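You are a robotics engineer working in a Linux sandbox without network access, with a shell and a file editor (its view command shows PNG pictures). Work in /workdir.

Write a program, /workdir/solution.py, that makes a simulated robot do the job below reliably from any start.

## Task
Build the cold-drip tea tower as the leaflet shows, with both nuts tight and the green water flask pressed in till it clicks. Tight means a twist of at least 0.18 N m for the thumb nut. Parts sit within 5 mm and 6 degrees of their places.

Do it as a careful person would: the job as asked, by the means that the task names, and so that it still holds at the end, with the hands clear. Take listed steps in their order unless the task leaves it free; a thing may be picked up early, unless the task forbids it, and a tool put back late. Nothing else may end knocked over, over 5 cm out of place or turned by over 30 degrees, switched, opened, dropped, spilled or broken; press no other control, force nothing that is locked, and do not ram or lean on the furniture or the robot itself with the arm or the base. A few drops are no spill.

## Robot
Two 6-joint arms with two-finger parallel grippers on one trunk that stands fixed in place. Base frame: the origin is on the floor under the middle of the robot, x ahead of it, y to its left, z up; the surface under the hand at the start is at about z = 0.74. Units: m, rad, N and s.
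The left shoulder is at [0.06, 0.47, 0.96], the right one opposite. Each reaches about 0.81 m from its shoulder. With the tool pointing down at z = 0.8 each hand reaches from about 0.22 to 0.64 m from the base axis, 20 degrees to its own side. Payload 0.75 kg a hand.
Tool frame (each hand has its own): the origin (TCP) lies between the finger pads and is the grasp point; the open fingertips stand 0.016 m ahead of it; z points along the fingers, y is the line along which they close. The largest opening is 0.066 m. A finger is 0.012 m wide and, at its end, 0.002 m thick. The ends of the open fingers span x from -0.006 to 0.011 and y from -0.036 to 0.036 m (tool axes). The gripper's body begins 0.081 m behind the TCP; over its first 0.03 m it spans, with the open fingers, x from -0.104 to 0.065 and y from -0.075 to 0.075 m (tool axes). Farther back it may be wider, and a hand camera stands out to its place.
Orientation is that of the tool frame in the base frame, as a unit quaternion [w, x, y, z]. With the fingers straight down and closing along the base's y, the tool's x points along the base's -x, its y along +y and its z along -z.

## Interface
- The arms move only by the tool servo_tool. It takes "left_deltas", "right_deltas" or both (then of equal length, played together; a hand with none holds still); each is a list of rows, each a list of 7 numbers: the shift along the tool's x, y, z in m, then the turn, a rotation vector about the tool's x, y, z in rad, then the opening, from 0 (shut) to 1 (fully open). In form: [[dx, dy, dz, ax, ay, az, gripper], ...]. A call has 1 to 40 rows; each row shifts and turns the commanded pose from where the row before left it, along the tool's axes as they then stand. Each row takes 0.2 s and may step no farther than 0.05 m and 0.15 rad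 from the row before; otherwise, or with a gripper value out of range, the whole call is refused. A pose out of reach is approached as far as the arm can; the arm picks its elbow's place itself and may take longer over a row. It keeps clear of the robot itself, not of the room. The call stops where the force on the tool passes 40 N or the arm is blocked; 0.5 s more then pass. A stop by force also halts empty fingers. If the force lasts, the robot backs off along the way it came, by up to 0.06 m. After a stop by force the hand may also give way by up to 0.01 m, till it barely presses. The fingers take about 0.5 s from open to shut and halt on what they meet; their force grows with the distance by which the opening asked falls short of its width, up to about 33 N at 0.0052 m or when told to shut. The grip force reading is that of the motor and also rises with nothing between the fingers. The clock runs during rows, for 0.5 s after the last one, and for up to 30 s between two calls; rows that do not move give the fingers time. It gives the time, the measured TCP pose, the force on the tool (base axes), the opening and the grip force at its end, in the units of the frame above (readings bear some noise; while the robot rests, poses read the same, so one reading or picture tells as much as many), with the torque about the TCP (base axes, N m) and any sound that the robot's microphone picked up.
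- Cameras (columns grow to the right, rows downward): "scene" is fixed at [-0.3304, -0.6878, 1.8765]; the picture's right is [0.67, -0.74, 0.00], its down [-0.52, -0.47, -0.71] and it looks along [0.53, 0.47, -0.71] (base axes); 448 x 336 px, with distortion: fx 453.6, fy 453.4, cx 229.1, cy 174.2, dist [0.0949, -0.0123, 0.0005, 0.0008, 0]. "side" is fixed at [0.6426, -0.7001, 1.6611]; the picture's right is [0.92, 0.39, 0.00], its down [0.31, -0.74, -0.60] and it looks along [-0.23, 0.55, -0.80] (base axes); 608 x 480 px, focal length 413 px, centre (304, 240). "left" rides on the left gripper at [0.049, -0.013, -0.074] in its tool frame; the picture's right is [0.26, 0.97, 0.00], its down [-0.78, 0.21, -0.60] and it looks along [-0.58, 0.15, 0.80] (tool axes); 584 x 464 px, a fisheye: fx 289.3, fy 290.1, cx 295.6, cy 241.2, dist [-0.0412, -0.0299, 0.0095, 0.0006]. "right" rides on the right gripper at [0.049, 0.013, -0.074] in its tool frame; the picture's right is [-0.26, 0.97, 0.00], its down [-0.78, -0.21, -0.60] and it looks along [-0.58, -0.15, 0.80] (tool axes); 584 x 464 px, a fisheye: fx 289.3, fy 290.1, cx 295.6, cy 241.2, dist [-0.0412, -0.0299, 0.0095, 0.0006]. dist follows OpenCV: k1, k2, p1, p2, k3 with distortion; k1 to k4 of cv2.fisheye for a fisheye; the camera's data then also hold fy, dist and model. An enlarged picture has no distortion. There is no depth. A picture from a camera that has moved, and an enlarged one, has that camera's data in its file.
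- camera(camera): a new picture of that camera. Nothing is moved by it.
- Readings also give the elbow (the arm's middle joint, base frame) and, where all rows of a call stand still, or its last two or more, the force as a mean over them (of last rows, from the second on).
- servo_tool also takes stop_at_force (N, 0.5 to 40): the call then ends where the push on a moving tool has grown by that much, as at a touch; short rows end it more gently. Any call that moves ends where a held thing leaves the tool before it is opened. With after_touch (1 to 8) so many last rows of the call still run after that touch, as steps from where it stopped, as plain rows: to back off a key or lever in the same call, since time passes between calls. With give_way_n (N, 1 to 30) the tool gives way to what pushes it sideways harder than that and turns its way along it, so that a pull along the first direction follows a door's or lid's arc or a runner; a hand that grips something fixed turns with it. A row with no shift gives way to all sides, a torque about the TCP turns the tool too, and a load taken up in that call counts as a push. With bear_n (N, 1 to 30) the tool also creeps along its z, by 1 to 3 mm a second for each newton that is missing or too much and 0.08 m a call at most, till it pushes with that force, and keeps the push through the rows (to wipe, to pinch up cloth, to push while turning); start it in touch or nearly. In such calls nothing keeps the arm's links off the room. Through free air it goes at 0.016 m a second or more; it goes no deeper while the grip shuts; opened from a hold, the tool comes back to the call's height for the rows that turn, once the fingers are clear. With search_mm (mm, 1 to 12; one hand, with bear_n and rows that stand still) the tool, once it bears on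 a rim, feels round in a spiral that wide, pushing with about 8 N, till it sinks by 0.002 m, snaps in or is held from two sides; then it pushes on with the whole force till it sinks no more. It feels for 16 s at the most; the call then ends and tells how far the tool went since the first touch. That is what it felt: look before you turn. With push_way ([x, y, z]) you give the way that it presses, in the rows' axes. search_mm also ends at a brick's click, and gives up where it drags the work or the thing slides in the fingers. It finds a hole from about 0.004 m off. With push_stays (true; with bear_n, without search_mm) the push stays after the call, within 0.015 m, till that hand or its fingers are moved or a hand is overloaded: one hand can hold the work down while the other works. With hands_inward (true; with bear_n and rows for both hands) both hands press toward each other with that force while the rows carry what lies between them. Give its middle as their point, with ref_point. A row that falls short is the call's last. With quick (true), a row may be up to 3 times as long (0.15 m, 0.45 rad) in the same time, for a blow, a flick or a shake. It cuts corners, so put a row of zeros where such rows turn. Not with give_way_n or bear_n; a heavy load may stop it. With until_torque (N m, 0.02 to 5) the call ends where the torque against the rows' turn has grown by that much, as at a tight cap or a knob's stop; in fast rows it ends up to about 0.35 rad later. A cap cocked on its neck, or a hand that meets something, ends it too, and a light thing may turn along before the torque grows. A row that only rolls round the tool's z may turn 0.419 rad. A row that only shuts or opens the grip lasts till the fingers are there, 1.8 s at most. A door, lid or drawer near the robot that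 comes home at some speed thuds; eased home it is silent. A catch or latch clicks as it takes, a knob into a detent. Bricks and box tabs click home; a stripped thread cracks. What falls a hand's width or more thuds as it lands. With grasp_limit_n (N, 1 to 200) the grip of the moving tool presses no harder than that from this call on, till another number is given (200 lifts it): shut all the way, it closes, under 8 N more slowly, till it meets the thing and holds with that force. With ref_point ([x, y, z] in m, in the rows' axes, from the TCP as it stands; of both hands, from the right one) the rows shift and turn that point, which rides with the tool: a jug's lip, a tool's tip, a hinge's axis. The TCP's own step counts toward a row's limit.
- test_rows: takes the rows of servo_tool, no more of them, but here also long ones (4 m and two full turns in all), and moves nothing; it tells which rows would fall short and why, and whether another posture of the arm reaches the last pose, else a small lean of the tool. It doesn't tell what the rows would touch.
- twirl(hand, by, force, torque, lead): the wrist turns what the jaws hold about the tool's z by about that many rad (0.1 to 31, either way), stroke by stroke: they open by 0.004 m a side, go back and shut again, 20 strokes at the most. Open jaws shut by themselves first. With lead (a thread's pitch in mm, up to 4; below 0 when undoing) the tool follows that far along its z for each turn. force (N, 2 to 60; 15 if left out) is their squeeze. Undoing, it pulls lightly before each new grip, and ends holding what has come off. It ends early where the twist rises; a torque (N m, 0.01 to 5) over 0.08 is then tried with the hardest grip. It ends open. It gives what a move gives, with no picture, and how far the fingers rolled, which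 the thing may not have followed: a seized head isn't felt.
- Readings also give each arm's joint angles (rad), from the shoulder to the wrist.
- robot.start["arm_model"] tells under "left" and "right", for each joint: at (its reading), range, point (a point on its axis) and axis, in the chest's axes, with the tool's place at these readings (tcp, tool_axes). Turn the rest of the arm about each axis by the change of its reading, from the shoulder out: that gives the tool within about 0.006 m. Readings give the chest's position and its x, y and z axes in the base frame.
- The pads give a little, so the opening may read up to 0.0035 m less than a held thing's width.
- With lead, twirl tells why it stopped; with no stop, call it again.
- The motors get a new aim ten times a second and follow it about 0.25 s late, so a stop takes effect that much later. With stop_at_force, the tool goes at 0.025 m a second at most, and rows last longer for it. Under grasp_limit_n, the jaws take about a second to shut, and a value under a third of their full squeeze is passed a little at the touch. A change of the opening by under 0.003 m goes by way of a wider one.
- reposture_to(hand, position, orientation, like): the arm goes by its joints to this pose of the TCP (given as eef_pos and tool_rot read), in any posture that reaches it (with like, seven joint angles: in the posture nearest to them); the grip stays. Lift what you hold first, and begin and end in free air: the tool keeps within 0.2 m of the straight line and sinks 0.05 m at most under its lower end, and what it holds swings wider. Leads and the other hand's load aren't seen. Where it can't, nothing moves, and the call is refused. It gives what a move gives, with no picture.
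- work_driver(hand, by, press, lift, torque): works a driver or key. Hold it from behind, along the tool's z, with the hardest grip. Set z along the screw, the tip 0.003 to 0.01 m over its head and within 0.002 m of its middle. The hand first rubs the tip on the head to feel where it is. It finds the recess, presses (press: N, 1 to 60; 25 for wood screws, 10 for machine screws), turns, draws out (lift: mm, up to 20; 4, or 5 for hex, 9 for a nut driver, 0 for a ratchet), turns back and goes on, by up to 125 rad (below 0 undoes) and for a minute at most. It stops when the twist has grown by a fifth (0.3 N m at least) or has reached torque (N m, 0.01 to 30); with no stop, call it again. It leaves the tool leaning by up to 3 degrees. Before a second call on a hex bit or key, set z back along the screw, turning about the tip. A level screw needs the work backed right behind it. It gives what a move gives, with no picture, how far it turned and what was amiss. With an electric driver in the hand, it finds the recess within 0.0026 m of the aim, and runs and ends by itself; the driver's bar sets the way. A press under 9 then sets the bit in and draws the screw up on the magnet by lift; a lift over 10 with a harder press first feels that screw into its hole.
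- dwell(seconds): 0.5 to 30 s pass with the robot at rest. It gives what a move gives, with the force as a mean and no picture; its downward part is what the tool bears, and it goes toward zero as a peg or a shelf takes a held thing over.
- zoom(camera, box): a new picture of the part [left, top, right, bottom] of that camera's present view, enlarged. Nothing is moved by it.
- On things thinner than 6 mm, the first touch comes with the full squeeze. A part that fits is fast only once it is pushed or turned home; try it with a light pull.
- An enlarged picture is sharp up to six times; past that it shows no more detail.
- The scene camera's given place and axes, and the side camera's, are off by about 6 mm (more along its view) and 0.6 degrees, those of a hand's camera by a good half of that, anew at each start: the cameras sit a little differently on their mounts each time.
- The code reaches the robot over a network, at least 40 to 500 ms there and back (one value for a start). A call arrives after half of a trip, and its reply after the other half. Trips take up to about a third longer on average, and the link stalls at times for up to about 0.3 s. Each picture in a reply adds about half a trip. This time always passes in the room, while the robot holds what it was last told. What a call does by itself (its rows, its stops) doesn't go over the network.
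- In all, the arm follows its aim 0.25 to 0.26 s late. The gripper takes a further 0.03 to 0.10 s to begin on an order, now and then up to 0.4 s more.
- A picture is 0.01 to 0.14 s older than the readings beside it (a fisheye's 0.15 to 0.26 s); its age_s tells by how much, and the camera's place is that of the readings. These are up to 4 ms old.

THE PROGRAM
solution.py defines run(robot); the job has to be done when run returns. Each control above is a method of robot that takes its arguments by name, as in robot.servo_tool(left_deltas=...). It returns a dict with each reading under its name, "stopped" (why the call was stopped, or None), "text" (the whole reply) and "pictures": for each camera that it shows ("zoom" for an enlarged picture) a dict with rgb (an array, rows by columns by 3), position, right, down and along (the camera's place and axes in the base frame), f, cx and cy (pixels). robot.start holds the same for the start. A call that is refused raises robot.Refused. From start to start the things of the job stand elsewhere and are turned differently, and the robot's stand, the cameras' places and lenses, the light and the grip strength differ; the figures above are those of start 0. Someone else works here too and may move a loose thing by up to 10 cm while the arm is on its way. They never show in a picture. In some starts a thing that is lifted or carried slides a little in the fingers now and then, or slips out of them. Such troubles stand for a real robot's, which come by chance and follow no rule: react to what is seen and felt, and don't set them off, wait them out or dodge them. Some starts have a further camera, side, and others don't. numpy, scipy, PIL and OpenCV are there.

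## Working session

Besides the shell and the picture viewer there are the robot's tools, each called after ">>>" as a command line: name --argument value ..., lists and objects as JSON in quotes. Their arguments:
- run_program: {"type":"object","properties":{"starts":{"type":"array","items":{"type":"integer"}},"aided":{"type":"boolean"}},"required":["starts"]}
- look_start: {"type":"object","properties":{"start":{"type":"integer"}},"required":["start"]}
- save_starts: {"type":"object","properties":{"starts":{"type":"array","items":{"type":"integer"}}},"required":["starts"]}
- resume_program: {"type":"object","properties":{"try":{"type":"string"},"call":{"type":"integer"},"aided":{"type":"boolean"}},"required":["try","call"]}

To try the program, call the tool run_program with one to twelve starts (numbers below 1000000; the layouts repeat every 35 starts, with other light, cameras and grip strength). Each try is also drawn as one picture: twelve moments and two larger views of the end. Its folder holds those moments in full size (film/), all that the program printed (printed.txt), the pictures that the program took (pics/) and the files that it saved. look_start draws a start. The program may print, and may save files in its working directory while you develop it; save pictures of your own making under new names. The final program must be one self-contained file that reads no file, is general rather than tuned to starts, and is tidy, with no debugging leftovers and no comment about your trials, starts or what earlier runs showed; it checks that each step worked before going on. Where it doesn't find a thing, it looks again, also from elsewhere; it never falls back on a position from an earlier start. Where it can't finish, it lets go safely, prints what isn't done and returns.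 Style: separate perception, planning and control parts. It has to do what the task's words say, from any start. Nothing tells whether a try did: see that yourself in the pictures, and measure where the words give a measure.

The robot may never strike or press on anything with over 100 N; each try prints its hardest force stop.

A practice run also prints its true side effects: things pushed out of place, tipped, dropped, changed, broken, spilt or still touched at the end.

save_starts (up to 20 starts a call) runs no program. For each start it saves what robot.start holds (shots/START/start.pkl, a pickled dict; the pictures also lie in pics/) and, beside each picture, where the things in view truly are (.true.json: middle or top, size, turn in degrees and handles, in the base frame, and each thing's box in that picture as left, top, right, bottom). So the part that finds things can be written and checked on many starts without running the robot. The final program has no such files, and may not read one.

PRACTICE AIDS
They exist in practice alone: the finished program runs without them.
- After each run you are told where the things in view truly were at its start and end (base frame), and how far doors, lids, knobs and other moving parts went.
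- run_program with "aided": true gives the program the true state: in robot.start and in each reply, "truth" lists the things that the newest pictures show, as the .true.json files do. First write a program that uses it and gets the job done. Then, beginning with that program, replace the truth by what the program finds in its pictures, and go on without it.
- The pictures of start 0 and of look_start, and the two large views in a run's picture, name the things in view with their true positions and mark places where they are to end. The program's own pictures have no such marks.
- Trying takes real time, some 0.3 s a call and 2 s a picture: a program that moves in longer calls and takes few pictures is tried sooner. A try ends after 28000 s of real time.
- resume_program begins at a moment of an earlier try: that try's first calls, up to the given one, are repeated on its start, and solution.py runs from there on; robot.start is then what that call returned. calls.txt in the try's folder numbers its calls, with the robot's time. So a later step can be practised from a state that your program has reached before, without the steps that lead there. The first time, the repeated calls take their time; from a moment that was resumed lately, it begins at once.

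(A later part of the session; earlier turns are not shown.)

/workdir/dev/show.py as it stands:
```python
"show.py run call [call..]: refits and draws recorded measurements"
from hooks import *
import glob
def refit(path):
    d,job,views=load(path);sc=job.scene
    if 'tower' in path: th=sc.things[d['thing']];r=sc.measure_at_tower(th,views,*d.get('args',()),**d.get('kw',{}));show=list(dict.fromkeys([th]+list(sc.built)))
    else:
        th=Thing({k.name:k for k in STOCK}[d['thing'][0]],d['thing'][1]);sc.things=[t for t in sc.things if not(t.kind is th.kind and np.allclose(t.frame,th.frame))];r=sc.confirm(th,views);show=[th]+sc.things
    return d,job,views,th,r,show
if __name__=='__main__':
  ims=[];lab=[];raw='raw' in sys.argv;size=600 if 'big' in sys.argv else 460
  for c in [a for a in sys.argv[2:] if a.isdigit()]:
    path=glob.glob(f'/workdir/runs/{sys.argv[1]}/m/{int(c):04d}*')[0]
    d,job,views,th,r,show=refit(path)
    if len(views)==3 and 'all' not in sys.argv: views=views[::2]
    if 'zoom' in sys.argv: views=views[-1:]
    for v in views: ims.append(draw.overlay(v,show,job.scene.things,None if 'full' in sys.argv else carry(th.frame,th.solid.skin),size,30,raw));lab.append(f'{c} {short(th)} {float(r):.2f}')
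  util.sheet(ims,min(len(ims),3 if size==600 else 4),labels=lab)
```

```bash
cd /workdir; ./lg 026_start49 1207 1290 | grep -vE "travel|repos" | cut -c1-200 | tail -62; ./lg 026_start15 990 1014 | grep -E "stroke|nudge" | cut -c1-170 | tail -12;  ./lg 026_start41 1295 1309 | grep -E "stroke|nudge" | cut -c1-170 | tail -9
```

```text
1210 1752 lower l miss [-0.3 0.2 0 5.4 7.1 -2.5] F [-3.9 1.2 1.3]
1211 1753  nudge l [0 0 -12] went [0.8 -0.5 -11.5] F [-4.4 0.1 0.9] -0.5
1212 1755  nudge l [-1.1 0.5 -12] went [-2.2 -0.7 -12.7] F [1.2 -0.6 1] 1.5
1213 1756  nudge l [1 1.2 -4.3] went [1.8 1.3 -4.3] F [-4.1 -1 2] 0.6
1213 1756 lower l miss [-0.7 0.4 0 9.4 7.1 2.7] F [-4 1.5 2]
1214 1757 gap l (0, 200) 26.9
1215 1758  nudge l [0 0 3] went [-1.3 0.7 -0.2] F [4 0.4 -4.5] -3.1
1216 1760  nudge l [0 0 53.6] went [1.3 0.7 51.5] F [1.9 -0.6 -3.6] -3.1
1224 1774 measure nut 0.82 change [-0.4 0.2 1.2 4.3 -56.5 0.8] off seat [-0.2 1.4 38.6 2 -44.2 0] true [580 119 1068] y-152.0 t0
1225 1777  nudge l [0.9 -1.1 -8] [-2 44.2 -0] went [0.1 -3.3 -7.6] F [-6.6 -0 -3.1] -1.9
1226 1778  nudge l [0.8 2.2 -8] went [0.7 2.3 -5.4] F [0.3 0.1 0.5] 0.4
1227 1779  nudge l [0 0 -8] went [0.1 -0.1 -7.6] F [2.3 -0.5 1] 0.6
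1228 1780  nudge l [0 0 -7.6] went [0.5 0.3 -7.1] F [1.9 0.9 1.9] 1.6
1228 1780 lower l miss [-0.5 0.1 -0.5 -3.7 -5.7 2.8] F [2.1 -0.3 1.9]
1232 1781 measure nut 0.80 change [-0.9 -0.2 -0.8 8.4 20.8 -0] off seat [-0.4 -0.5 9.7 12.3 26.9 0] true [580 117 1039] y-152.0 t3
1233 1784  nudge l [0.1 0.6 0] [-12.3 -26.9 -0] went [1.7 1.5 -9.1] F [7 -0.5 0.1] -0.8
1234 1786  nudge l [-1.6 -0.9 0] [-16.3 -15.4 0.4] went [-1.8 0.1 -0.2] F [8 -0.3 0.4] -0.6
1235 1786  nudge l [0.3 -1 0] went [-0.3 -0.1 -0.1] F [6.1 0.4 0.4] -0.4
1236 1787  nudge l [0.6 -0.9 0] went [0.2 -0.1 0.1] F [5.3 1.6 -1.4] -2.1
1236 1787 lower l miss [-0.2 -0.9 10 -3.5 10.3 5.7] F [5.3 -1.7 -1.4]
1240 1788 measure nut 0.85 change [-0.8 0.3 0.5 -1.7 1.6 -0.1] off seat [0.1 0.3 0.9 1.8 -8.6 -0] true [580 118 1031] y-151.0 t0
1241 1792  nudge l [0 0 -3] went [1.5 -0.6 0.1] F [6.1 0.3 1.2] 0.4
1242 1793  nudge l [0 0 -3] went [-0.7 -0.1 -0.2] F [6 -0.4 2.6] 1.8
1243 1794  nudge l [0 0 -3] went [0.1 0 0.1] F [5.6 0.4 4.1] 3.4
1244 1795  nudge l [0 0 -3] went [0.6 -0 -0.1] F [6.1 0.4 5] 4.2
1244 1795 lower l miss [-0.9 1.1 -8.7 18.3 26.9 -7] F [5.3 -3.1 5]
1248 1796 measure nut 0.86 change [-0.8 -0.2 0.1 -1.9 14.2 -0.4] off seat [0.4 -0.5 0.9 -20.6 -13.4 -0] true [580 117 1031] y-150.0 t1
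1249 1800  nudge l [0 0 2.3] went [-1 -0.1 0.8] F [-3.1 -0.1 -2.8] -2.4
1250 1802 gap l (0.0475,) 47.3
1251 1803  nudge l [0 0 3] went [-0.3 -0 1.9] F [-2.5 -0.5 -1.9] -1.6
1252 1804  nudge l [0 0 36.6] went [-0.5 0 53.6] F [-5.1 0.2 -2.4] -1.3
1256 1805 measure nut 0.88 change [0.3 0.1 0.2 1.2 6.3 -0] off seat [-1.2 -0.4 0.2 1.2 6.3 -0] true [580 117 1030] y-150.0 t0
1256 1805 turning l c1.0 t50 sw90 at [562 122 1044] q[-0.8 0.6 1 0.8 1.1 -1.3]
1263 1824 measure nut 0.84 change [-0.9 -0.6 0.1 6.5 -7.4 2.5] off seat [-0.2 -0.2 7.6 6.5 -7.4 0] true [580 117 1030] y-150.0 t0
1264 1827 gap l (0.0475,) 47.3
1265 1828  nudge l [0.3 2.6 -12] went [0.4 2.3 -12.1] F [3.1 -0.2 1.8] 1.3
1266 1829  nudge l [0 0 -12] went [-0.2 0.7 -13.3] F [5 -0 1.6] 0.9
1267 1830  nudge l [0.1 -0.3 -8.6] went [-0.2 0.1 -9] F [5.2 0.1 1.4] 0.7
1267 1830 lower l miss [-0.1 -0.6 0.4 -3 -9.3 -9.9] F [3.6 -3.8 1.4]
1268 1832 gap l (0, 200) 27.2
1269 1833  nudge l [0.5 -0.4 -0.3] [-0 0 -261.8] went [2.2 -0.4 0.6] F [5.6 -0.9 -0.2] -0.9
1270 1834  nudge l [-1.7 0.1 -0.6] [8.9 -8.8 -271.5] went [-2.4 -0.3 0] F [6.1 -0.7 0.4] -0.4
1271 1835  nudge l [0.7 0.4 -0.4] [10 -17.4 -245.7] went [0.2 -0.4 -0.3] F [7.6 -0.3 0.4] -0.6
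1272 1836  nudge l [0.6 0.7 -0.5] [3.6 -13.5 -255.5] went [-2.6 2.6 10.1] F [-3.8 -0.5 -1.9] -1.3
1273 1837  nudge l [3 -2.1 -0.6] [25.2 6.6 -262.8] went [6.3 0.5 -4.9] F [-4.8 -0 2.6] 3.3
1274 1839  nudge l [-3.4 -2.5 0.6] [9 -12.1 -272.6] went [-0.9 -3 0] F [-4.4 -0.4 7.4] 8.0
1274 1839 stroke 90 M [7 5 3 8 8 10] net [0 -1 -1 1 0 1] true [583 118 1036] y120.0 t0
1275 1840  nudge l [0 0 5.6] went [0.2 0 0.1] F [-5.8 -0.1 3.5] 4.3
1276 1841 gap l (0.0475,) 47.1
1278 1846  nudge l [-1.4 -0 -8.6] went [-2 0.3 -10.1] F [3.9 -0.1 0.3] -0.2
1278 1846 lower l miss [0.1 -0.7 1.5 -4.7 -8.4 -7.6] F [2.6 -2.9 0.3]
1279 1847 gap l (0, 200) 0.1
1279 1847 SETBACK do the fingers missed the thumb nut
1280 1849 gap l (0.0475,) 48.1
1281 1850  nudge l [0 0 3] went [0.2 0.3 5.2] F [-4.3 0.1 -1.6] -1.0
1282 1851  nudge l [0 0 30.3] went [-0.8 -1.3 39.9] F [-7.3 -0.1 -1.3] 0.2
1283 1852 gap l (0.066,) 65.8
1283 1852 CHECKPOINT STEP thumb nut real 2401 cpu 248 22:56
1283 1852 turning l c1.0 t47 sw90 at [563 121 1044] q[-0.8 0.6 0.9 0.7 1.1 -1.2]
1289 1858 measure nut 0.36 change [-3.7 -3 4.9 -56 -122.4 42.4] off seat [-3.9 -2.8 12.1 -53.4 -123.6 -0] true [603 117 1023] y95.0 t90
1289 1858 SETBACK do the thumb nut is not on its stud
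1290 1862 gap l (0.0658,) 65.8
1001 1392  nudge r [0.6 -0.3 -0.2] [13.3 -0.2 -254.7] went [1.3 -0.3 -0] F [4.7 0.5 1.2] 0.5
1002 1394  nudge r [-0.7 0 -0.1] [13 3.8 -253.9] went [-7.1 2.7 0.4] F [-3.3 -0.2 -6.1] -5.6
1003 1395  nudge r [6.1 -3.2 -0.6] [11.8 -3.3 -266.7] went [8.3 -4.5 -0.3] F [-5.6 -1.2 4.1] 4.9
1004 1396  nudge r [-2.1 1.5 0.6] [13.6 10.8 -269.1] went [0.1 -0.2 -0.1] F [-4.6 -1 4.7] 5.3
1005 1397  nudge r [-2.2 1.7 0.6] [7 -4.6 -261.6] went [-0.3 0.6 -1.9] F [-6.6 -0.6 7.2] 8.1
1005 1397 stroke 120 M [5 11 9 2 8 7 13 17] net [-1 5 4 -2 3 2 7 11] true [533 -168 1023] y-20.0 t1
1006 1398  nudge r [0 0 5.6] went [0.4 0.4 0] F [-7.9 -0.7 2.1] 3.1
1009 1404  nudge r [-0.4 -0.1 -7.8] went [0.1 0.1 -6.7] F [1.5 -0.2 1.6] 1.4
1011 1406  nudge r [-0.8 0.2 0.4] [-0 0 -69.8] went [-0.3 0.5 0.1] F [5.1 -0.3 -0.1] -0.8
1012 1408  nudge r [-0.6 -0.2 -0.5] [4.4 0.9 -268.9] went [-0.9 -0.7 0.9] F [6.7 -0.1 0.2] -0.7
1013 1408  nudge r [0.4 0.4 -0.5] [14.9 10.6 -76.2] went [0.3 0.1 0.8] F [4.9 -1.4 0.9] 0.2
1014 1410 SETBACK nudge the thumb nut slipped out of the fingers
1299 1744  nudge r [0.3 0.4 -0.6] [17.6 -4.3 -267.6] went [-0.5 0.3 -0.3] F [4.9 -0.7 0.4] -0.2
1300 1745  nudge r [0.9 0 -0.3] [16.4 -3.7 -251] went [0.7 -0.4 0.1] F [5.3 -0.1 0.8] 0.2
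1301 1746  nudge r [0.2 0.4 -0.2] [10.6 8.4 -249.2] went [-0.9 1.3 0.3] F [-6 -1.4 -0.2] 0.5
1302 1747  nudge r [1.1 -1 -0.2] [16.8 3.7 -267.5] went [2.2 -1.7 -0.1] F [-6.7 -0.8 2.5] 3.2
1303 1748  nudge r [-1.1 0.8 0.6] [14.7 4.6 -278.5] went [1.8 -1.5 0.1] F [-9.1 -0.6 4] 5.0
1303 1748 stroke 90 M [7 13 6 7 2 5] net [0 8 3 1 -3 0] true [583 -82 1024] y-116.0 t1
1304 1748  nudge r [0 0 3.2] went [0 -0.2 0.1] F [-8.2 -1 1.5] 2.4
1307 1755  nudge r [0 0 -6.1] went [-0.3 0.5 -5.4] F [-1.2 0.1 0.1] 0.2
1309 1757 SETBACK nudge the thumb nut slipped out of the fingers
```

```bash
cd /workdir; f(){ ./lg 026_start$1 $2 $3 | grep -vE "nudge|gap|lower" | cut -c1-175; echo; }; f 49 280 345; f 49 625 716 | cut -c1-150; grep -h -B3 "free path" runs/026_start{5,2}/log.txt | cut -c1-170; grep -h -B2 "isn't held" runs/026_start5/log.txt | cut -c1-200; f 9 540 564
```

```text
 290 464 confirm squar True 0.65 [2.8 1.4 0.1 0.1 -0.2 -2.2] [412.4 202.1 746.1]
 290 464 plan fit squar l c1.3 t55 at [359 138 759] q[-1.2 1 1.4 0.8 1.4 -2.5] > l c0.5 t55 at [571 139 899] q[-0.3 0.8 1.1 -1.1 1 1.6]
 291 471 travel r 2 dq [11.3 3.3 -2.9 -6.7 -1 7.5]
 292 476 travel l 2 dq [2.8 -2.6 -1.2 -3.9 1.2 5.7]
 293 476 confirm squar True 0.69 [1.5 0.3 -0.1 -0.3 0.1 -3.6] [413.9 202.3 746]
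 302 496 travel l 3 dq [-2.1 19.3 -24.5 7.7 5.7 -7.6]
 303 500 travel r 1 dq [-8.7 0.4 -3.9 -6.5 8.2 1.9]
 307 501 measure squar 0.42 change [-0.4 -6.9 -8.2 82.8 12.9 -20.9] off seat [2.4 -6.3 154.3 88.9 14.1 -15.5] true [583 50 1039] y-90.0 t6
 307 501 SETBACK make the square-holed shelf isn't held as it should be
 311 520 travel l 4 dq [1.9 -7.6 12.7 -6 -7.1 -6.1]
 324 535 confirm squar True 0.72 [-2.6 -7.6 -0 -0.3 0.1 -5.2] [409.8 194.5 746]
 324 535 CHECKPOINT STEP square-holed shelf real 750 cpu 110 22:28
 324 535 plan fit squar l c1.3 t55 at [361 137 759] q[-1.2 1 1.4 0.8 1.4 -2.5] > l c0.5 t55 at [571 130 899] q[-0.3 0.8 1.1 -1.1 1 1.6]
 325 537 travel l 1 dq [-3.7 -5.6 -4 -6 3.3 7.8]
 326 537 confirm squar True 0.71 [-1.5 -1.6 -0.1 -0.2 0.1 -0.5] [408.3 192.9 745.9]
 335 557 travel l 4 dq [-0.4 4.3 -11.1 15.2 4.5 -6]
 336 559 travel r 1 dq [-5.5 -4.6 14.4 6.7 1.2 -10.6]
 340 560 measure squar 0.41 change [1.5 -7.2 -7.9 84.9 -19.9 -16.4] off seat [2 -5.9 158.9 90.3 -31 -16.1] true [581 51 1045] y-90.0 t6
 340 560 SETBACK make the square-holed shelf isn't held as it should be
 342 577 travel l 4 dq [5.4 -1.4 6 -8.5 -9.5 3.9]

 627 944 measure spreader 0.84 change [0.8 0.2 -0 -0.6 -3.8 0.3] off seat [-2.3 0.4 14 29.4 -13.9 0] true [577 49 978] y-166.0 t1
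 635 952 measure spreader 0.88 change [0.8 -0.9 -0.8 -27.3 9.7 -0] off seat [1.2 -0.8 1.7 -27.7 6.8 -0] true [579 49 966] y-166.0 t0
 642 958 measure spreader 0.87 change [0.3 -0.2 -0.4 -0.2 2.8 0.2] off seat [0.3 -0.2 4.4 12.5 -4.3 -0] true [577 50 969] y-166.0 t2
 647 964 measure spreader 0.88 change [-0.3 0 -0.1 1 1.2 0.1] off seat [0.2 -0 4.4 14 -3.4 -0] true [576 50 969] y-166.0 t2
 653 970 measure spreader 0.88 change [0.4 -0.4 0.1 -0.8 1.6 0.5] off seat [0.3 0.1 4.7 21.6 -9.1 -0] true [575 49 970] y-166.0 t2
 658 974 measure spreader 0.89 change [0 0.3 0.4 0.7 -2.4 0.3] off seat [0.8 -0.5 3.2 -3.3 -4.6 -0] true [576 50 968] y-166.0 t1
 666 982 measure spreader 0.87 change [0.1 -0 -0.6 -1.7 2.3 0.2] off seat [-2.7 -1.6 9.7 -33.3 32 -0] true [574 49 975] y-166.0 t2
 672 988 measure spreader 0.85 change [-0.1 0 0.1 -2.7 -0.6 0.1] off seat [-2.6 -0.9 12.8 0 -7.9 0] true [576 50 978] y-166.0 t1
 678 994 measure spreader 0.87 change [0.4 0.2 0.6 1.4 0.1 0] off seat [0.7 0.1 9.6 -1.5 4.9 0] true [580 51 974] y-166.0 t1
 687 1003 measure spreader 0.89 change [0.2 -0.3 -0 -1.3 -2 0.3] off seat [0.4 0.1 3.3 -5.7 6.5 -0] true [579 52 968] y-166.0 t1
 693 1009 measure spreader 0.89 change [0.1 0 0 -0 0.3 0.1] off seat [0.3 -0 3.6 -2.1 3.5 0] true [579 51 968] y-166.0 t1
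 699 1015 measure spreader 0.89 change [-0.3 0.1 0.1 0.1 1.1 0.3] off seat [-0.2 -0.2 3.5 -2.3 5.8 0] true [578 51 968] y-166.0 t1
 704 1020 measure spreader 0.89 change [0.1 -0.2 -0 -2.4 1.8 0.2] off seat [0.6 0.2 4.1 5.3 -4.1 0] true [579 51 969] y-166.0 t1
 710 1026 measure spreader 0.87 change [0.7 -0 -0.1 -0.8 -1.2 0.1] off seat [0.3 -1.7 11 -2.6 3.1 0] true [579 50 976] y-166.0 t1
 716 1032 measure spreader 0.88 change [-0.5 0.3 0.1 -0.6 1.6 0.1] off seat [-0.3 1.1 7.8 -1.3 3.8 0] true [579 52 972] y-166.0 t1
 716 1032 SETBACK make the drip spreader doesn't go in

 190   320    . nudge l [0. 0. 3.]  went [-0.3  0.5  0.1] F [ 1.  -0.4 -4.6] -4.3
 191   321    . nudge l [ 0.   0.  47.9]  went [ 0.   0.6 45. ] F [ 2.3  0.1 -5.4] -4.9
 192   326    travel r 3 dq [ 1.8 -1.6  2.6 -0.2 -0.9 -0.1]
 192   326    SETBACK make the left arm has no free path
--
 237   366    . nudge l [0. 0. 3.]  went [-0.8 -0.3  0.6] F [ 1.  -0.  -4.7] -4.4
 238   368    . nudge l [ 0.   0.  47.4]  went [ 0.6  0.3 47.6] F [ 1.8  0.  -3.7] -3.3
 239   375    travel r 2 dq [ 6.8 -5.7 -3.  -8.6 -0.8  2.5]
 239   375    SETBACK make the left arm has no free path
 622   974    travel l 1 dq [ 0.3  0.6  5.6  1.  -4.4  2.8]
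 626   975    measure nut 0.34 change [ -0.6  -0.1  -1.   80.4 -87.5   2. ] off seat [  0.5   2.4  38.1  86.3 -86.7  -0. ] true [ 318. -382.  753.] y91.0 t0
 626   975    SETBACK make the thumb nut isn't held as it should be
 541 860 measure spreader 0.83 change [-0.3 0.2 -0.1 0.3 19.7 0.2] off seat [-0.3 -0.9 1.3 -1.4 23.4 -0] true [481 51 966] y11.0 t1
 549 870 measure spreader 0.88 change [-1.2 -1.8 0.2 -3.2 3.8 0] off seat [-0.4 -0.6 0.2 -3.2 3.8 0] true [480 50 965] y10.0 t0
 549 870 CHECKPOINT STEP round-holed shelf real 1285 cpu 145 22:38
 549 870 plan fit round r c1.3 t50 at [485 -241 760] q[0.6 0.6 2.1 0.6 -0.5 -0.3] > r c0.6 t50 at [481 29 1018] q[0.7 0.7 0.9 0.8 1.1 -1.1]
 551 880 reposture r dq [2 39.7 1.1 -36.9 6 39.8]
 552 883 travel r 3 dq [3.2 -2.5 0.1 11.7 6.3 -3.4]
 553 883 confirm round True 0.77 [1.1 -0.5 0.1 0.1 -0.4 4.8] [511.8 -235.5 746.4]
 560 899 travel l 1 dq [6.4 -5.1 6.3 -5.5 1.2 2.7]
 562 901 REFUSED reposture_to it found no way there; nothing moved
 562 901 SETBACK _reposture the right arm can't change its posture: it found no way there; nothing moved
 563 904 travel r 2 dq [-5.2 2.4 -1.6 6.5 6.3 -9.6]
```

```bash
cd /workdir; ./q dev/show.py 026_start49 307 all;  cp /tmp/a.png /tmp/b.png; ./q dev/show.py 026_start5 626 all; ./q -c "
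import cv2,numpy as np
a=np.vstack([cv2.imread('/tmp/b.png'),cv2.imread('/tmp/a.png')]);cv2.imwrite('/tmp/a.png',a)"; ./lg 026_start49 627 660 | grep nudge | cut -c1-120;  ./lg 026_start49 678 704 | grep nudge | cut -c1-120; grep -hE "plan" runs/026_start{5,2}/log.txt | awk '$1>150&&$1<300' | cut -c1-190; grep -E "plan" runs/026_start49/log.txt | awk '$1>590&&$1<760' | cut -c1-190
```

```text
 628 948  nudge r [1.6 -1.8 0] [-29.4 13.9 -0] went [2.8 -2.3 -11.9] F [-9.7 0.1 2.3] 2.6
 629 949  nudge r [-1.2 0.6 0] went [-0.4 0.3 0.2] F [1.4 -0.6 2.8] 2.8
 630 950  nudge r [-0.8 0.3 0] [15 -19.1 6.3] went [-0.2 1 0.2] F [9.2 0.9 3.8] 3.6
 631 951  nudge r [-0.7 -0.7 0] went [-0.6 -0.1 0] F [10.2 -0.9 4.3] 4.0
 636 956  nudge r [-0.4 1.3 0] [27.7 -6.8 0] went [-0.5 2.1 2.4] F [9.9 -0.1 3.5] 3.2
 637 956  nudge r [0.1 -0.8 -2.4] went [-0.9 -0.1 0.3] F [9.2 0.9 4.2] 3.9
 638 958  nudge r [0 0 -3] went [-0.2 -0.6 0.4] F [9.1 -0.8 5.3] 5.0
 643 963  nudge r [-0.6 0.8 0] went [-0.4 0.3 0.1] F [8.1 -1.3 5.8] 5.6
 648 968  nudge r [-0.6 -0.4 0] went [-0.7 0.5 -0.3] F [7.4 0.1 3.2] 3.0
 649 969  nudge r [0 0 -3] went [-0.6 0.6 0.5] F [9.5 -0.5 6.5] 6.2
 654 974  nudge r [-0.5 0.8 0] [-21.6 9.1 -0] went [0.7 -0.6 -2.1] F [-7.6 0.7 7.4] 7.6
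 659 979  nudge r [0 0 3] went [-0.8 0.7 -0] F [-7.8 -0 5.7] 5.9
 660 980  nudge r [0 0 10] went [-0.8 0.2 -0.8] F [-9.1 -0.1 1] 1.2
 679 998  nudge r [-0.6 0.3 -2.5] went [0.1 -0.1 -0.3] F [-7.2 0.3 -1] -0.7
 680 999  nudge r [-0.7 0.4 -2.5] went [-0.6 -0.3 -0.8] F [-0.4 -0.4 -0.2] -0.2
 681 1000  nudge r [-0.1 0.6 -2.5] went [-0.7 0.5 -3.9] F [6.3 -0.4 -0.5] -0.7
 682 1001  nudge r [0.6 0.1 0] went [0.9 0.1 -1.4] F [7.6 -0.7 3.6] 3.4
 683 1002  nudge r [0 0 -3] went [0.4 0.3 0.2] F [7.6 -0.6 4.3] 4.1
 688 1007  nudge r [-0.7 0.8 0] went [-0.8 0 3] F [-6.9 0.4 -1.8] -1.6
 689 1008  nudge r [0 0 -3] went [0.7 -0 -2.8] F [8.4 -0.1 7.1] 6.9
 694 1013  nudge r [-0.6 0.7 0] went [-0.9 -0 -0.1] F [9.8 -0.5 5] 4.7
 695 1014  nudge r [0 0 -3] went [-0.2 -0.1 0.1] F [9.7 -0.5 6.2] 5.9
 700 1019  nudge r [0.8 -0.4 0] went [0.9 -0.2 0.5] F [8.7 0.1 7.9] 7.6
 182   305   plan fit carafe l c0.6 t80 at [429 222 821] q[-0.6  0.7  2.4 -0.  -1.3 -0. ] > l c1.6 t80 at [479 -90 846] q[-0.7  1.1  1.1  1.2 -0.8 -0.9]
 205   355   plan fit carafe l c0.4 t70 at [429 223 823] q[-0.6  0.5  2.4 -0.  -1.  -0. ] > l c2.0 t70 at [472 -97 848] q[-1.2  1.2  0.7  1.3  1.  -1.7]
 253   414   plan fit funnel l c0.9 t60 at [417 362 761] q[-0.1  0.6  2.5  0.4 -1.1 -0. ] > l c1.9 t60 at [473 -97 863] q[-1.1  1.2  0.6  1.   1.  -1.5]
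 165   274   plan fit post r c1.1 t20 at [391  72 760] q[ 1.   1.   0.9  0.   0.8 -0.1] > r c0.4 t-70 at [518 -34 858] q[ 1.   0.9  1.3 -1.6  0.9 -1.1]
 228   350   plan fit carafe l c0.5 t80 at [326 256 822] q[-0.1  0.7  2.4  1.4 -1.4 -0.2] > l c2.5 t80 at [526 -94 846] q[-0.7  1.2  0.8 -1.8  0.7  2. ]
 252   407   plan fit carafe r c2.3 t70 at [326 239 823] q[ 1.1  1.2  0.8  1.7  0.3 -1.9] > r c0.7 t70 at [ 520 -102  848] q[ 1.   0.8  1.5 -1.6  1.   2.2]
 733  1056   plan fit spreader r c1.7 t60 at [ 450 -332  762] q[ 0.4  0.7  2.5 -0.  -1.1 -0. ] > r c2.9 t60 at [569  47 978] q[ 0.7  1.   0.6  0.8  0.8 -1. ]
```

View /tmp/a.png

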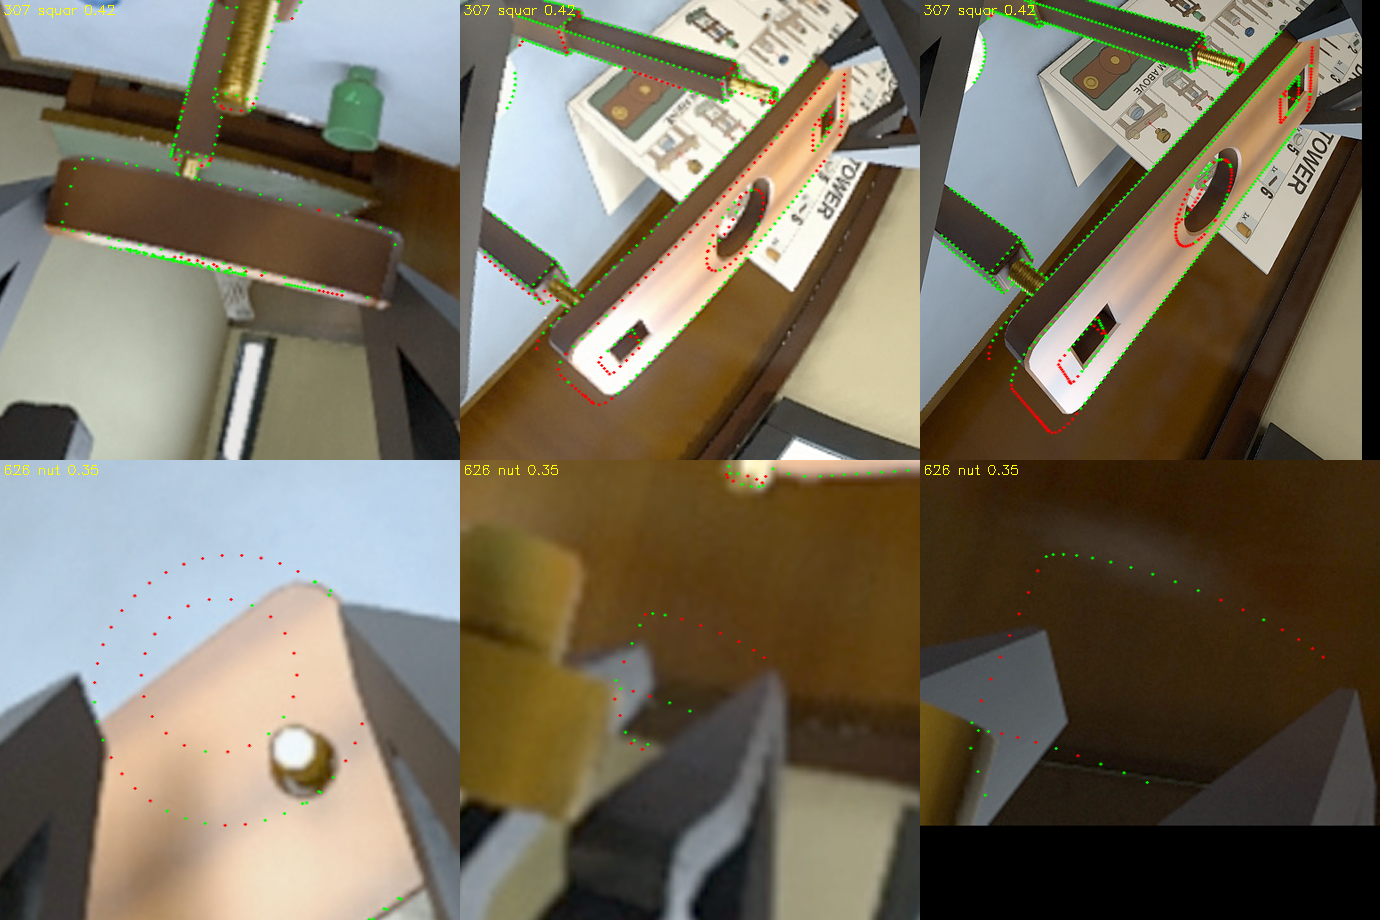

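```bash
cd /workdir; wc src/*.py; cat src/60_control.py
```

```text
   231   1030   8346 src/10_geometry.py
   260   1354  11745 src/15_shapes.py
   157   1020   7512 src/20_parts.py
   239   1183  11630 src/30_camera.py
   285   1672  14867 src/35_edges.py
   211   1168  10379 src/40_scene.py
   515   3136  25888 src/50_plan.py
   257   1458  12918 src/60_control.py
   161    773   7291 src/65_hands.py
   386   1697  16498 src/70_job.py
  2702  14491 127074 total
# ======================================================================================
# Control: one arm
# ======================================================================================

class Arm:
    """Moves one arm by its readings.

    The joints are soft and stick: each one sags, and moves only once its command has gained
    a `lead` as large as its friction. Fine moves allow for that and are corrected one by one.
    The shoulder's sag and friction grow with each metre by which the wrist is held out.
    """

    FRICTION, SHOULDER_FRICTION = np.array([2.4, 4.8, 7.6, 2.6, 3.5, 3.1]) * 1e-3, 0.034
    SAG, SHOULDER_SAG = np.array([0, -4, 5, 0, 2, 0]) * 1e-3, 0.064
    TRUSTED = np.array([0.6, 0.85, 0.6, 0.6, 0.6, 0.6])  # share of the friction that a reversal allows for
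    STRAIGHT_WRIST = 0.15

    def __init__(self, robot, side):
        self.robot, self.side = robot, side
        self.signs = np.array([-1, 1, 1, -1, 1, -1]) if side == "left" else np.ones(6)
        start, picture = robot.start, robot.start["pictures"][side]
        self.command = self._pose_read(start)
        mount = inverse(self.command) @ self._camera_read(picture)
        mount[:3, 3] = 0.0485, -0.0129 * SIDES[side], -0.074
        self.picture_offset = picture["position"] - carry(self.command, mount[:3, 3])
        self.chain = Chain(side, (0.06, 0.47 * SIDES[side], 0.96), mount)
        self.extra_sag, self.lead = np.zeros(6), np.zeros(6)
        self.partner, self.adrift, self.heard = None, True, ""
        self.opening, self.held, self.grip, self.held_gap = 1.0, None, None, 0.0
        self._read(start)

    # ---- readings

    def _pose_read(self, reply):
        rotation = Rotation.from_quat(np.roll(reply[f"{self.side}_tool_rot"], -1))
        return pose(reply[f"{self.side}_eef_pos"], rotation.as_matrix())

    @staticmethod
    def _camera_read(picture):
        axes = np.c_[picture["right"], picture["down"], picture["along"]]
        return pose(picture["position"], Rotation.from_matrix(axes).as_matrix())

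    def _read(self, reply):
        """Takes a reply's readings; the tool's position refines the rounded joint angles."""
        q = np.delete(reply[f"{self.side}_joint angles"], 2) * self.signs
        weights = np.repeat([6.0, 0.6], 3)
        slopes = self.chain.jacobian(q) * weights[:, None]
        miss = difference(self._pose_read(reply), self.chain.motor_pose(q)) * weights
        self.q = q + np.linalg.solve(slopes.T @ slopes + np.eye(6), slopes.T @ miss)
        self.gap = reply[f"{self.side}_finger_gap"]
        self.force = np.array(reply.get(f"{self.side}_mean force", reply[f"{self.side}_force"]))
        self.moment = np.array(reply[f"{self.side}_moment"])
        self.heard += "".join(line for line in reply["text"].splitlines() if line.startswith("heard"))
        if self.held:
            self.held.frame = self.tool @ self.grip

    def _check(self, reply):
        """Takes in a reply for both arms; a stop or a lost part is a setback."""
        trouble = reply["stopped"] or ""
        for arm in (self, self.partner):
            arm._read(reply)
        if trouble or "out of reach" in reply["text"]:
            self.command, self.lead = self.chain.motor_pose(self.q), self._stuck(self._sag(self.q), self.q)
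            self.adrift = self.partner.adrift = True
        for arm in (self, self.partner):
            if arm.held and (arm.gap < 0.6 * arm.held_gap or f"{arm.side} hand): the held thing left" in trouble):
                lost, arm.held = arm.held, None
                raise Lost(lost, "slipped out of the fingers")
        if trouble:
            raise Setback(trouble)

    def hold(self, thing):
        """From now on the thing, as it stands, moves with the tool."""
        self.held, self.grip, self.held_gap = thing, inverse(self.tool) @ thing.frame, self.gap

    @property
    def load(self):
        return Placed(self.held.solid, self.grip) if self.held else None

    @property
    def tool(self):
        return self.chain.tool(self.q)

    @property
    def state(self):
        return self.chain, self.q, self.gap

    def look(self):
        picture = self.robot.camera(camera=self.side)["pictures"][self.side]
        tool = pose(-self.picture_offset) @ self._camera_read(picture) @ inverse(self.chain.mount)
        q = self.chain.motor_joints(tool, self.q[4] < 0)
        self.q = self.q if np.isnan(q).any() else self.q + wrap(q - self.q)
        return View(picture, Station(self.state, self.partner.state))

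    def look_closely(self, spots):
        """A whole picture and, if it shows the spots, an enlarged one of them."""
        view = self.look()
        pixels = view.project(spots)
        pixels = pixels[view.shows(pixels, 30)]
        if not len(pixels):
            return [view]
        area = np.r_[pixels.min(0) - 20, pixels.max(0) + 20].astype(int).tolist()
        picture = self.robot.zoom(camera=self.side, box=area)["pictures"]["zoom"]
        return [view, View(picture, view.station)]

    # ---- commands

    def _held_out(self, q):
        return np.eye(6)[1] * length((self.chain.links(q)[0][3] - self.chain.shoulder)[:2])

    def _friction(self, q):
        return self.FRICTION + self.SHOULDER_FRICTION * self._held_out(q)

    def _sag(self, q):
        return self.SAG + self.SHOULDER_SAG * self._held_out(q) + self.extra_sag

    def _stuck(self, lead, q):
        return np.clip(lead, -self._friction(q), self._friction(q))

    def send(self, poses, pace=0.03, rest=0, **options):
        """Leads the command through these poses, at most `pace` a row, and then rests."""
        aims = self.chain.motor_joints(np.array([self.command, *poses]), self.q[4] < 0)
        rows, changes = [], np.nan_to_num(wrap(np.diff(aims, axis=0)))
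        for goal, change, q in zip(poses, changes, self.q + changes.cumsum(0)):
            axes, way = self.command[:3, :3], goal[:3, 3] - self.command[:3, 3]
            swing = turn_of(axes.T @ goal[:3, :3])
            count = int(max(length(way) / pace, length(swing) / min(0.14, 5 * pace))) + 1
            rows += [[*way @ axes @ turn(swing * k / count) / count, *swing / count, self.opening]
                     for k in range(count)]
            self.command, self.lead = goal, self._stuck(self.lead + change, q)
        rows = np.array(rows + [[0] * 6 + [self.opening]] * rest, float).round(7).tolist()
        for first in range(0, len(rows), 40):
            self._check(self.robot.servo_tool(**{f"{self.side}_deltas": rows[first:first + 40]}, **options))

    def _reposture(self, q):
        goal = self.chain.motor_pose(q)
        orientation = np.roll(Rotation.from_matrix(goal[:3, :3]).as_quat(), 1)
        try:
            reply = self.robot.reposture_to(
                hand=self.side, position=goal[:3, 3].tolist(), orientation=orientation.tolist(),
                like=np.insert(q * self.signs, 2, 0).tolist())
        except self.robot.Refused as refusal:
            raise Setback(f"the {self.side} arm can't change its posture: {refusal}") from None
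        self.command, self.adrift = goal, False
        self._check(reply)

    def travel(self, path, pace=0.04, rest=0):
        """Goes through the postures by the joints; a straight wrist is passed by reposturing."""
        if self.adrift:
            self._reposture(self.q - self._sag(self.q))
        aims = []
        for start, end in itertools.pairwise([self.q, *path]):
            stops = [self.chain.motor_pose(q) for q in np.linspace(start, end, 9)]
            twists = np.array([difference(b, a) for a, b in itertools.pairwise(stops)])
            count = 8.3 * max(length(twists[:, :3]).max() / pace,
                              length(twists[:, 3:]).max() / min(0.14, 5 * pace))
            aims += [q + self._friction(q) * np.tanh((end - start) / 0.01) - self._sag(q)
                     for q in np.linspace(start, end, int(count) + 2)[1:]]
        poses, previous, skipped = [], self.q, False
        for q in np.clip(aims, JOINT_LOW + JOINT_MARGIN / 2, JOINT_HIGH - JOINT_MARGIN / 2):
            if abs(q[4]) < self.STRAIGHT_WRIST:
                skipped = True
                continue
            if skipped or q[4] * previous[4] < 0:
                self.send(poses, pace)
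                self._reposture(q)
                poses = []
            else:
                poses.append(self.chain.motor_pose(q))
            previous, skipped = q, False
        self.send(poses, pace, rest)
        if np.abs(wrap(self.q - previous)).max() > 0.2:
            raise Setback(f"the {self.side} arm didn't get to where it was sent")
        self.extra_sag += np.repeat([0.5, 0.2], 3) * np.clip(
            wrap(self.q - previous) + self.lead - self._sag(self.q), -0.02, 0.02)

    def set_gap(self, gap, force=200):
        self.opening = float(np.clip(gap / FULL_GAP, 0, 1))
        self.send([], rest=1, grasp_limit_n=force)

    # ---- fine moves

    @property
    def borne(self):
        """The upward force on the tool, judged by its moment about the shoulder."""
        lever = self.tool[:3, 3] - self.chain.shoulder
        return self.force[2] - lever[2] * (self.force[:2] @ lever[:2]) / (lever[:2] @ lever[:2])

    def miss(self, goal, point):
        """The shift of a point of the tool, and the turn, that are left to the goal."""
        return difference(goal @ pose(point), self.tool @ pose(point))

    def _order(self, wanted, point):
        """The twist of the command that should give this twist of a point of the tool.

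        Turns of the command are followed coarsely, so it only shifts if that will do.
        """
        to_joints = np.linalg.inv(self.chain.jacobian(self.q, point))
        to_tool = self.chain.jacobian(self.q + self.chain.zero_errors(), point)
        friction = self.TRUSTED * self._friction(self.q)
        low, high = np.minimum(self.lead, -friction), np.maximum(self.lead, friction)
        for turning in (wanted[3:].any(), True):
            order = wanted.copy()
            for _ in range(60):
                lead = self.lead + to_joints @ order
                short = wanted - to_tool @ (lead - np.clip(lead, low, high))
                order += 0.6 * np.repeat([1, turning], 3) * short
            if length(short[3:]) < 0.016:
                break
        return order, lead

    def nudge(self, shift, swing=(0, 0, 0), point=(0, 0, 0), pace=0.015, rest=0):
        """Shifts a point of the tool and turns the tool about it; returns how far it went."""
        q, start, base = self.q, carry(self.tool, point), self.chain.base()[:3, :3]
        order, lead = self._order(np.r_[shift @ base, swing @ base], point)
        self.send([nudged(self.command @ pose(point), order) @ inverse(pose(point))], pace, rest)
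        if length(shift) < 10 * MM:
            moved, friction = self.q - q, self._friction(self.q)
            lead = np.clip(lead - moved, -1.3 * friction, 1.3 * friction)
            self.lead = lead + 0.5 * (np.abs(moved) > 0.002) * (np.sign(moved) * friction - lead)
        return carry(self.tool, point) - start

    def rise(self, height, rest=0):
        """Lifts the tool straight up, by that much even if it was pressing on something."""
        top = self.tool[2, 3] + height
        self.nudge(UP * 3 * MM)
        for _ in range(3):
            if top - self.tool[2, 3] > 4 * MM:
                self.nudge(UP * (top - self.tool[2, 3]), rest=rest)

    def unload(self):
        """Takes the weight of the arm off what it bears on."""
        for least in (2.5, 5, 5):
            if self.borne > least:
                self.nudge(UP * min(self.borne - 1, 30) * 0.8 * MM)

    def lower(self, goal, point, tolerance=np.inf, turn_tolerance=np.inf, stride=8 * MM, push=3.5):
        """Brings a point of the tool down to where it is at the goal, keeping it plumb above.

        It sinks only while it is about within the tolerances of the plumb line and of the
        goal's turn, and stops where it bears on something with `push`. Returns the height
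        that is left.
        """
        ahead = 0
        for attempt in range(16 + int(4 * abs(self.miss(goal, point)[2]) / stride)):
            miss = self.miss(goal, point)
            aside, left, turned = length(miss[:2]), -miss[2], length(miss[3:])
            easing = 1 + attempt / 16
            askew = turned > turn_tolerance * easing
            if left < 1.2 * MM and aside < tolerance * easing and not askew:
                break
            if ahead > 12 * MM + 1.5 * MM * push or self.borne > push + 2 * (ahead < MM):
                break
            sink = min(left, stride) * (left > 1.2 * MM and aside < 2 * tolerance * easing + left / 8)
            went = self.nudge(np.r_[miss[:2] * (aside > tolerance / 2), -sink], miss[3:] * askew, point)
            ahead = 0 if -went[2] > max(0.6 * sink, 1.2 * MM) else ahead + sink + went[2]
        return -self.miss(goal, point)[2]
```

```bash
cd /workdir; cat src/65_hands.py
```

```text
# ======================================================================================
# Control: both arms among the parts
# ======================================================================================

PARKED = np.array([0, -0.3, 1.6, 0, 1.5, 0])


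def upright(frame, up=UP):
    """`frame`, turned about its origin the shortest way till its direction `up` points up."""
    way = frame[:3, :3] @ up
    swing = np.cross(way, UP)
    return nudged(frame, np.r_[0, 0, 0, unit(swing) * np.arctan2(length(swing), way[2])])


class Hands:
    """Takes parts, carries them and sets them down, with the arms clear of each other."""

    def __init__(self, robot):
        self.arms = {side: Arm(robot, side) for side in SIDES}
        for arm, partner in itertools.permutations(self.arms.values()):
            arm.partner = partner
        chains = {side: arm.chain for side, arm in self.arms.items()}
        self.scene = Scene(chains.values())
        self.planner = Planner(self.scene, chains)

    def body(self, arm):
        return arm_pieces(*arm.state)

    def path(self, arm, goal):
        obstacles = self.planner.obstacles(arm.held) + self.body(arm.partner)
        return Clearance(arm.chain, arm.gap, obstacles, arm.load).path(arm.q, goal)

    def park(self, arm):
        if np.abs(arm.q - PARKED).max() > 0.1:
            arm.travel(self.path(arm, PARKED))

    def move(self, arm, goal):
        try:
            path = self.path(arm, goal)
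        except Setback:
            self.park(arm.partner)
            path = self.path(arm, goal)
        arm.travel(path, rest=2)

    def make_room(self, arm, postures):
        """Parks the other arm if it is near to where this one is going."""
        clearance = Clearance(arm.chain, FULL_GAP, self.body(arm.partner), arm.load, floor=0)
        if any(clearance.at(q) < clearance.PLENTY for q in postures):
            self.park(arm.partner)

    def postures(self, stance):
        """The postures that an arm passes as it works in a stance."""
        parts = passes(stance.part, stance.rise, stance.sweep, 0.05)
        return self.arms[stance.side].chain.joints(parts @ stance.grasp.frame, stance.flipped)

    def hover(self, stance):
        """Brings an arm above a stance."""
        arm = self.arms[stance.side]
        self.make_room(arm, self.postures(stance))
        self.move(arm, arm.chain.joints(raised(stance.tool, stance.rise), stance.flipped))
        return arm

    def go_round(self, spots, azimuths, slope):
        """Aims a camera at the spots along each of the azimuths; yields the arm each time."""
        obstacles = self.planner.obstacles()
        for azimuth in azimuths:
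            offers = {arm: self.planner.viewpoint(arm.side, arm.gap, spots, obstacles, [azimuth], slope)
                      for arm in self.arms.values()}
            arm = min(offers, key=lambda arm: offers[arm][0])
            if offers[arm][1] is not None:
                self.make_room(arm, [offers[arm][1]])
                self.move(arm, offers[arm][1])
                yield arm

    def close_on(self, thing, stance, tolerance):
        """Comes down round a part and grips it."""
        arm = self.arms[stance.side]
        if arm.lower(stance.tool, PAD, tolerance, 0.03, stride=12 * MM) > 3 * MM:
            raise Setback(f"the fingers don't get round the {thing.kind.name}")
        arm.set_gap(0, 10 if thing.kind is TEA_BALL else 200)
        if not -5 * MM < arm.gap - stance.grasp.width < 2 * MM:
            raise Setback(f"the fingers missed the {thing.kind.name}")
        aside = arm.tool[:3, 1] * (arm.tool[:3, 1] @ arm.miss(stance.tool, PAD)[:3])
        thing.frame = pose(-aside) @ stance.part
        arm.hold(thing)

    def find_below(self, thing, stance):
        """Goes above a part and looks at it; returns the stance for the part as it lies."""
        arm, planned = self.hover(stance), thing.frame
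        if not self.scene.confirm(thing, [arm.look()]):
            raise Lost(thing, "is no longer where it was")
        if length(difference(thing.frame, planned)[3:]) > 0.25:
            raise Lost(thing, "is not turned as it was")
        return stance._replace(part=thing.frame @ inverse(planned) @ stance.part)

    def take(self, thing, stance):
        arm, stance = self.arms[stance.side], self.find_below(thing, stance)
        arm.opening = opening_for(stance.grasp.width) / FULL_GAP
        arm.lower(raised(stance.tool, stance.rise - 25 * MM), PAD, 2 * MM, 0.02, 25 * MM)
        self.close_on(thing, stance, 1.2 * MM)
        arm.rise(stance.rise)

    def let_go(self, stance):
        """Opens the fingers; if they meet something as they spread, they draw back from it."""
        arm, width = self.arms[stance.side], stance.grasp.width
        arm.unload()
        arm.held = None
        arm.set_gap(opening_for(width))
        if arm.gap < opening_for(width) - 5 * MM:
            arm.set_gap((arm.gap + width) / 2)

    def leave(self, thing, stance):
        """Rises from a part on the table and sees that it lies as it should."""
        arm, thing.frame = self.arms[stance.side], stance.part
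        arm.rise(stance.rise, rest=2)
        if not self.scene.confirm(thing, [arm.look()]):
            raise Lost(thing, "isn't where it was left")

    def set_down(self, thing, stance):
        arm = self.hover(stance)
        self.scene.track(thing, [arm.look()], arm.tool @ pose(PAD))
        arm.hold(thing)
        axes = upright(stance.tool @ arm.grip, stance.part[2, :3])[:3, :3]
        stance = stance._replace(part=pose(stance.part[:3, 3], axes))
        goal = stance.part @ inverse(arm.grip)
        arm.lower(raised(goal, 8 * MM), PAD, 4 * MM, 0.02, 15 * MM)
        arm.lower(raised(goal, -10 * MM), PAD, stride=4 * MM)
        self.let_go(stance)
        self.leave(thing, stance)

    def tow(self, thing, start, end):
        """Puts the shut fingertips into a hole of a shelf and draws it along the table."""
        arm, tip = self.arms[start.side], PAD + UP * 7 * MM
        way = (end.tool - start.tool)[:3, 3]
        start = self.find_below(thing, start)
        arm.set_gap(0, 10)
        arm.lower(raised(start.tool, 10 * MM), tip, 0.8 * MM, 0.02, 15 * MM)
        arm.lower(start.tool, tip, stride=3 * MM)
        arm.unload()
        for share in np.linspace(0, 1, 2 + int(length(way) / (10 * MM)))[1:]:
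            arm.nudge(arm.miss(pose(share * way) @ start.tool, tip)[:3] + UP * max(arm.borne - 3, 0) * MM, point=tip)
        arm.rise(20 * MM)
        arm.opening = 1.0
        self.leave(thing, end)

    def break_off(self, move):
        """Frees the hand in the middle of a move; a part that it carries goes back where it was."""
        arm = self.arms[move.take.side]
        stance = min(move.take, move.put, key=lambda stance: length((stance.tool - arm.tool)[:2, 3]))
        if move.how == "turn" or not arm.held:
            arm.held = None
            arm.set_gap(0 if move.how == "tow" else max(opening_for(stance.grasp.width), arm.gap))
        miss = arm.miss(raised(stance.tool, stance.rise), PAD)
        if length(miss[:2]) < 60 * MM and miss[2] > 5 * MM:
            arm.rise(miss[2])
        if arm.held:
            self.set_down(move.thing, move.take)
        else:
            arm.set_gap(FULL_GAP)
```

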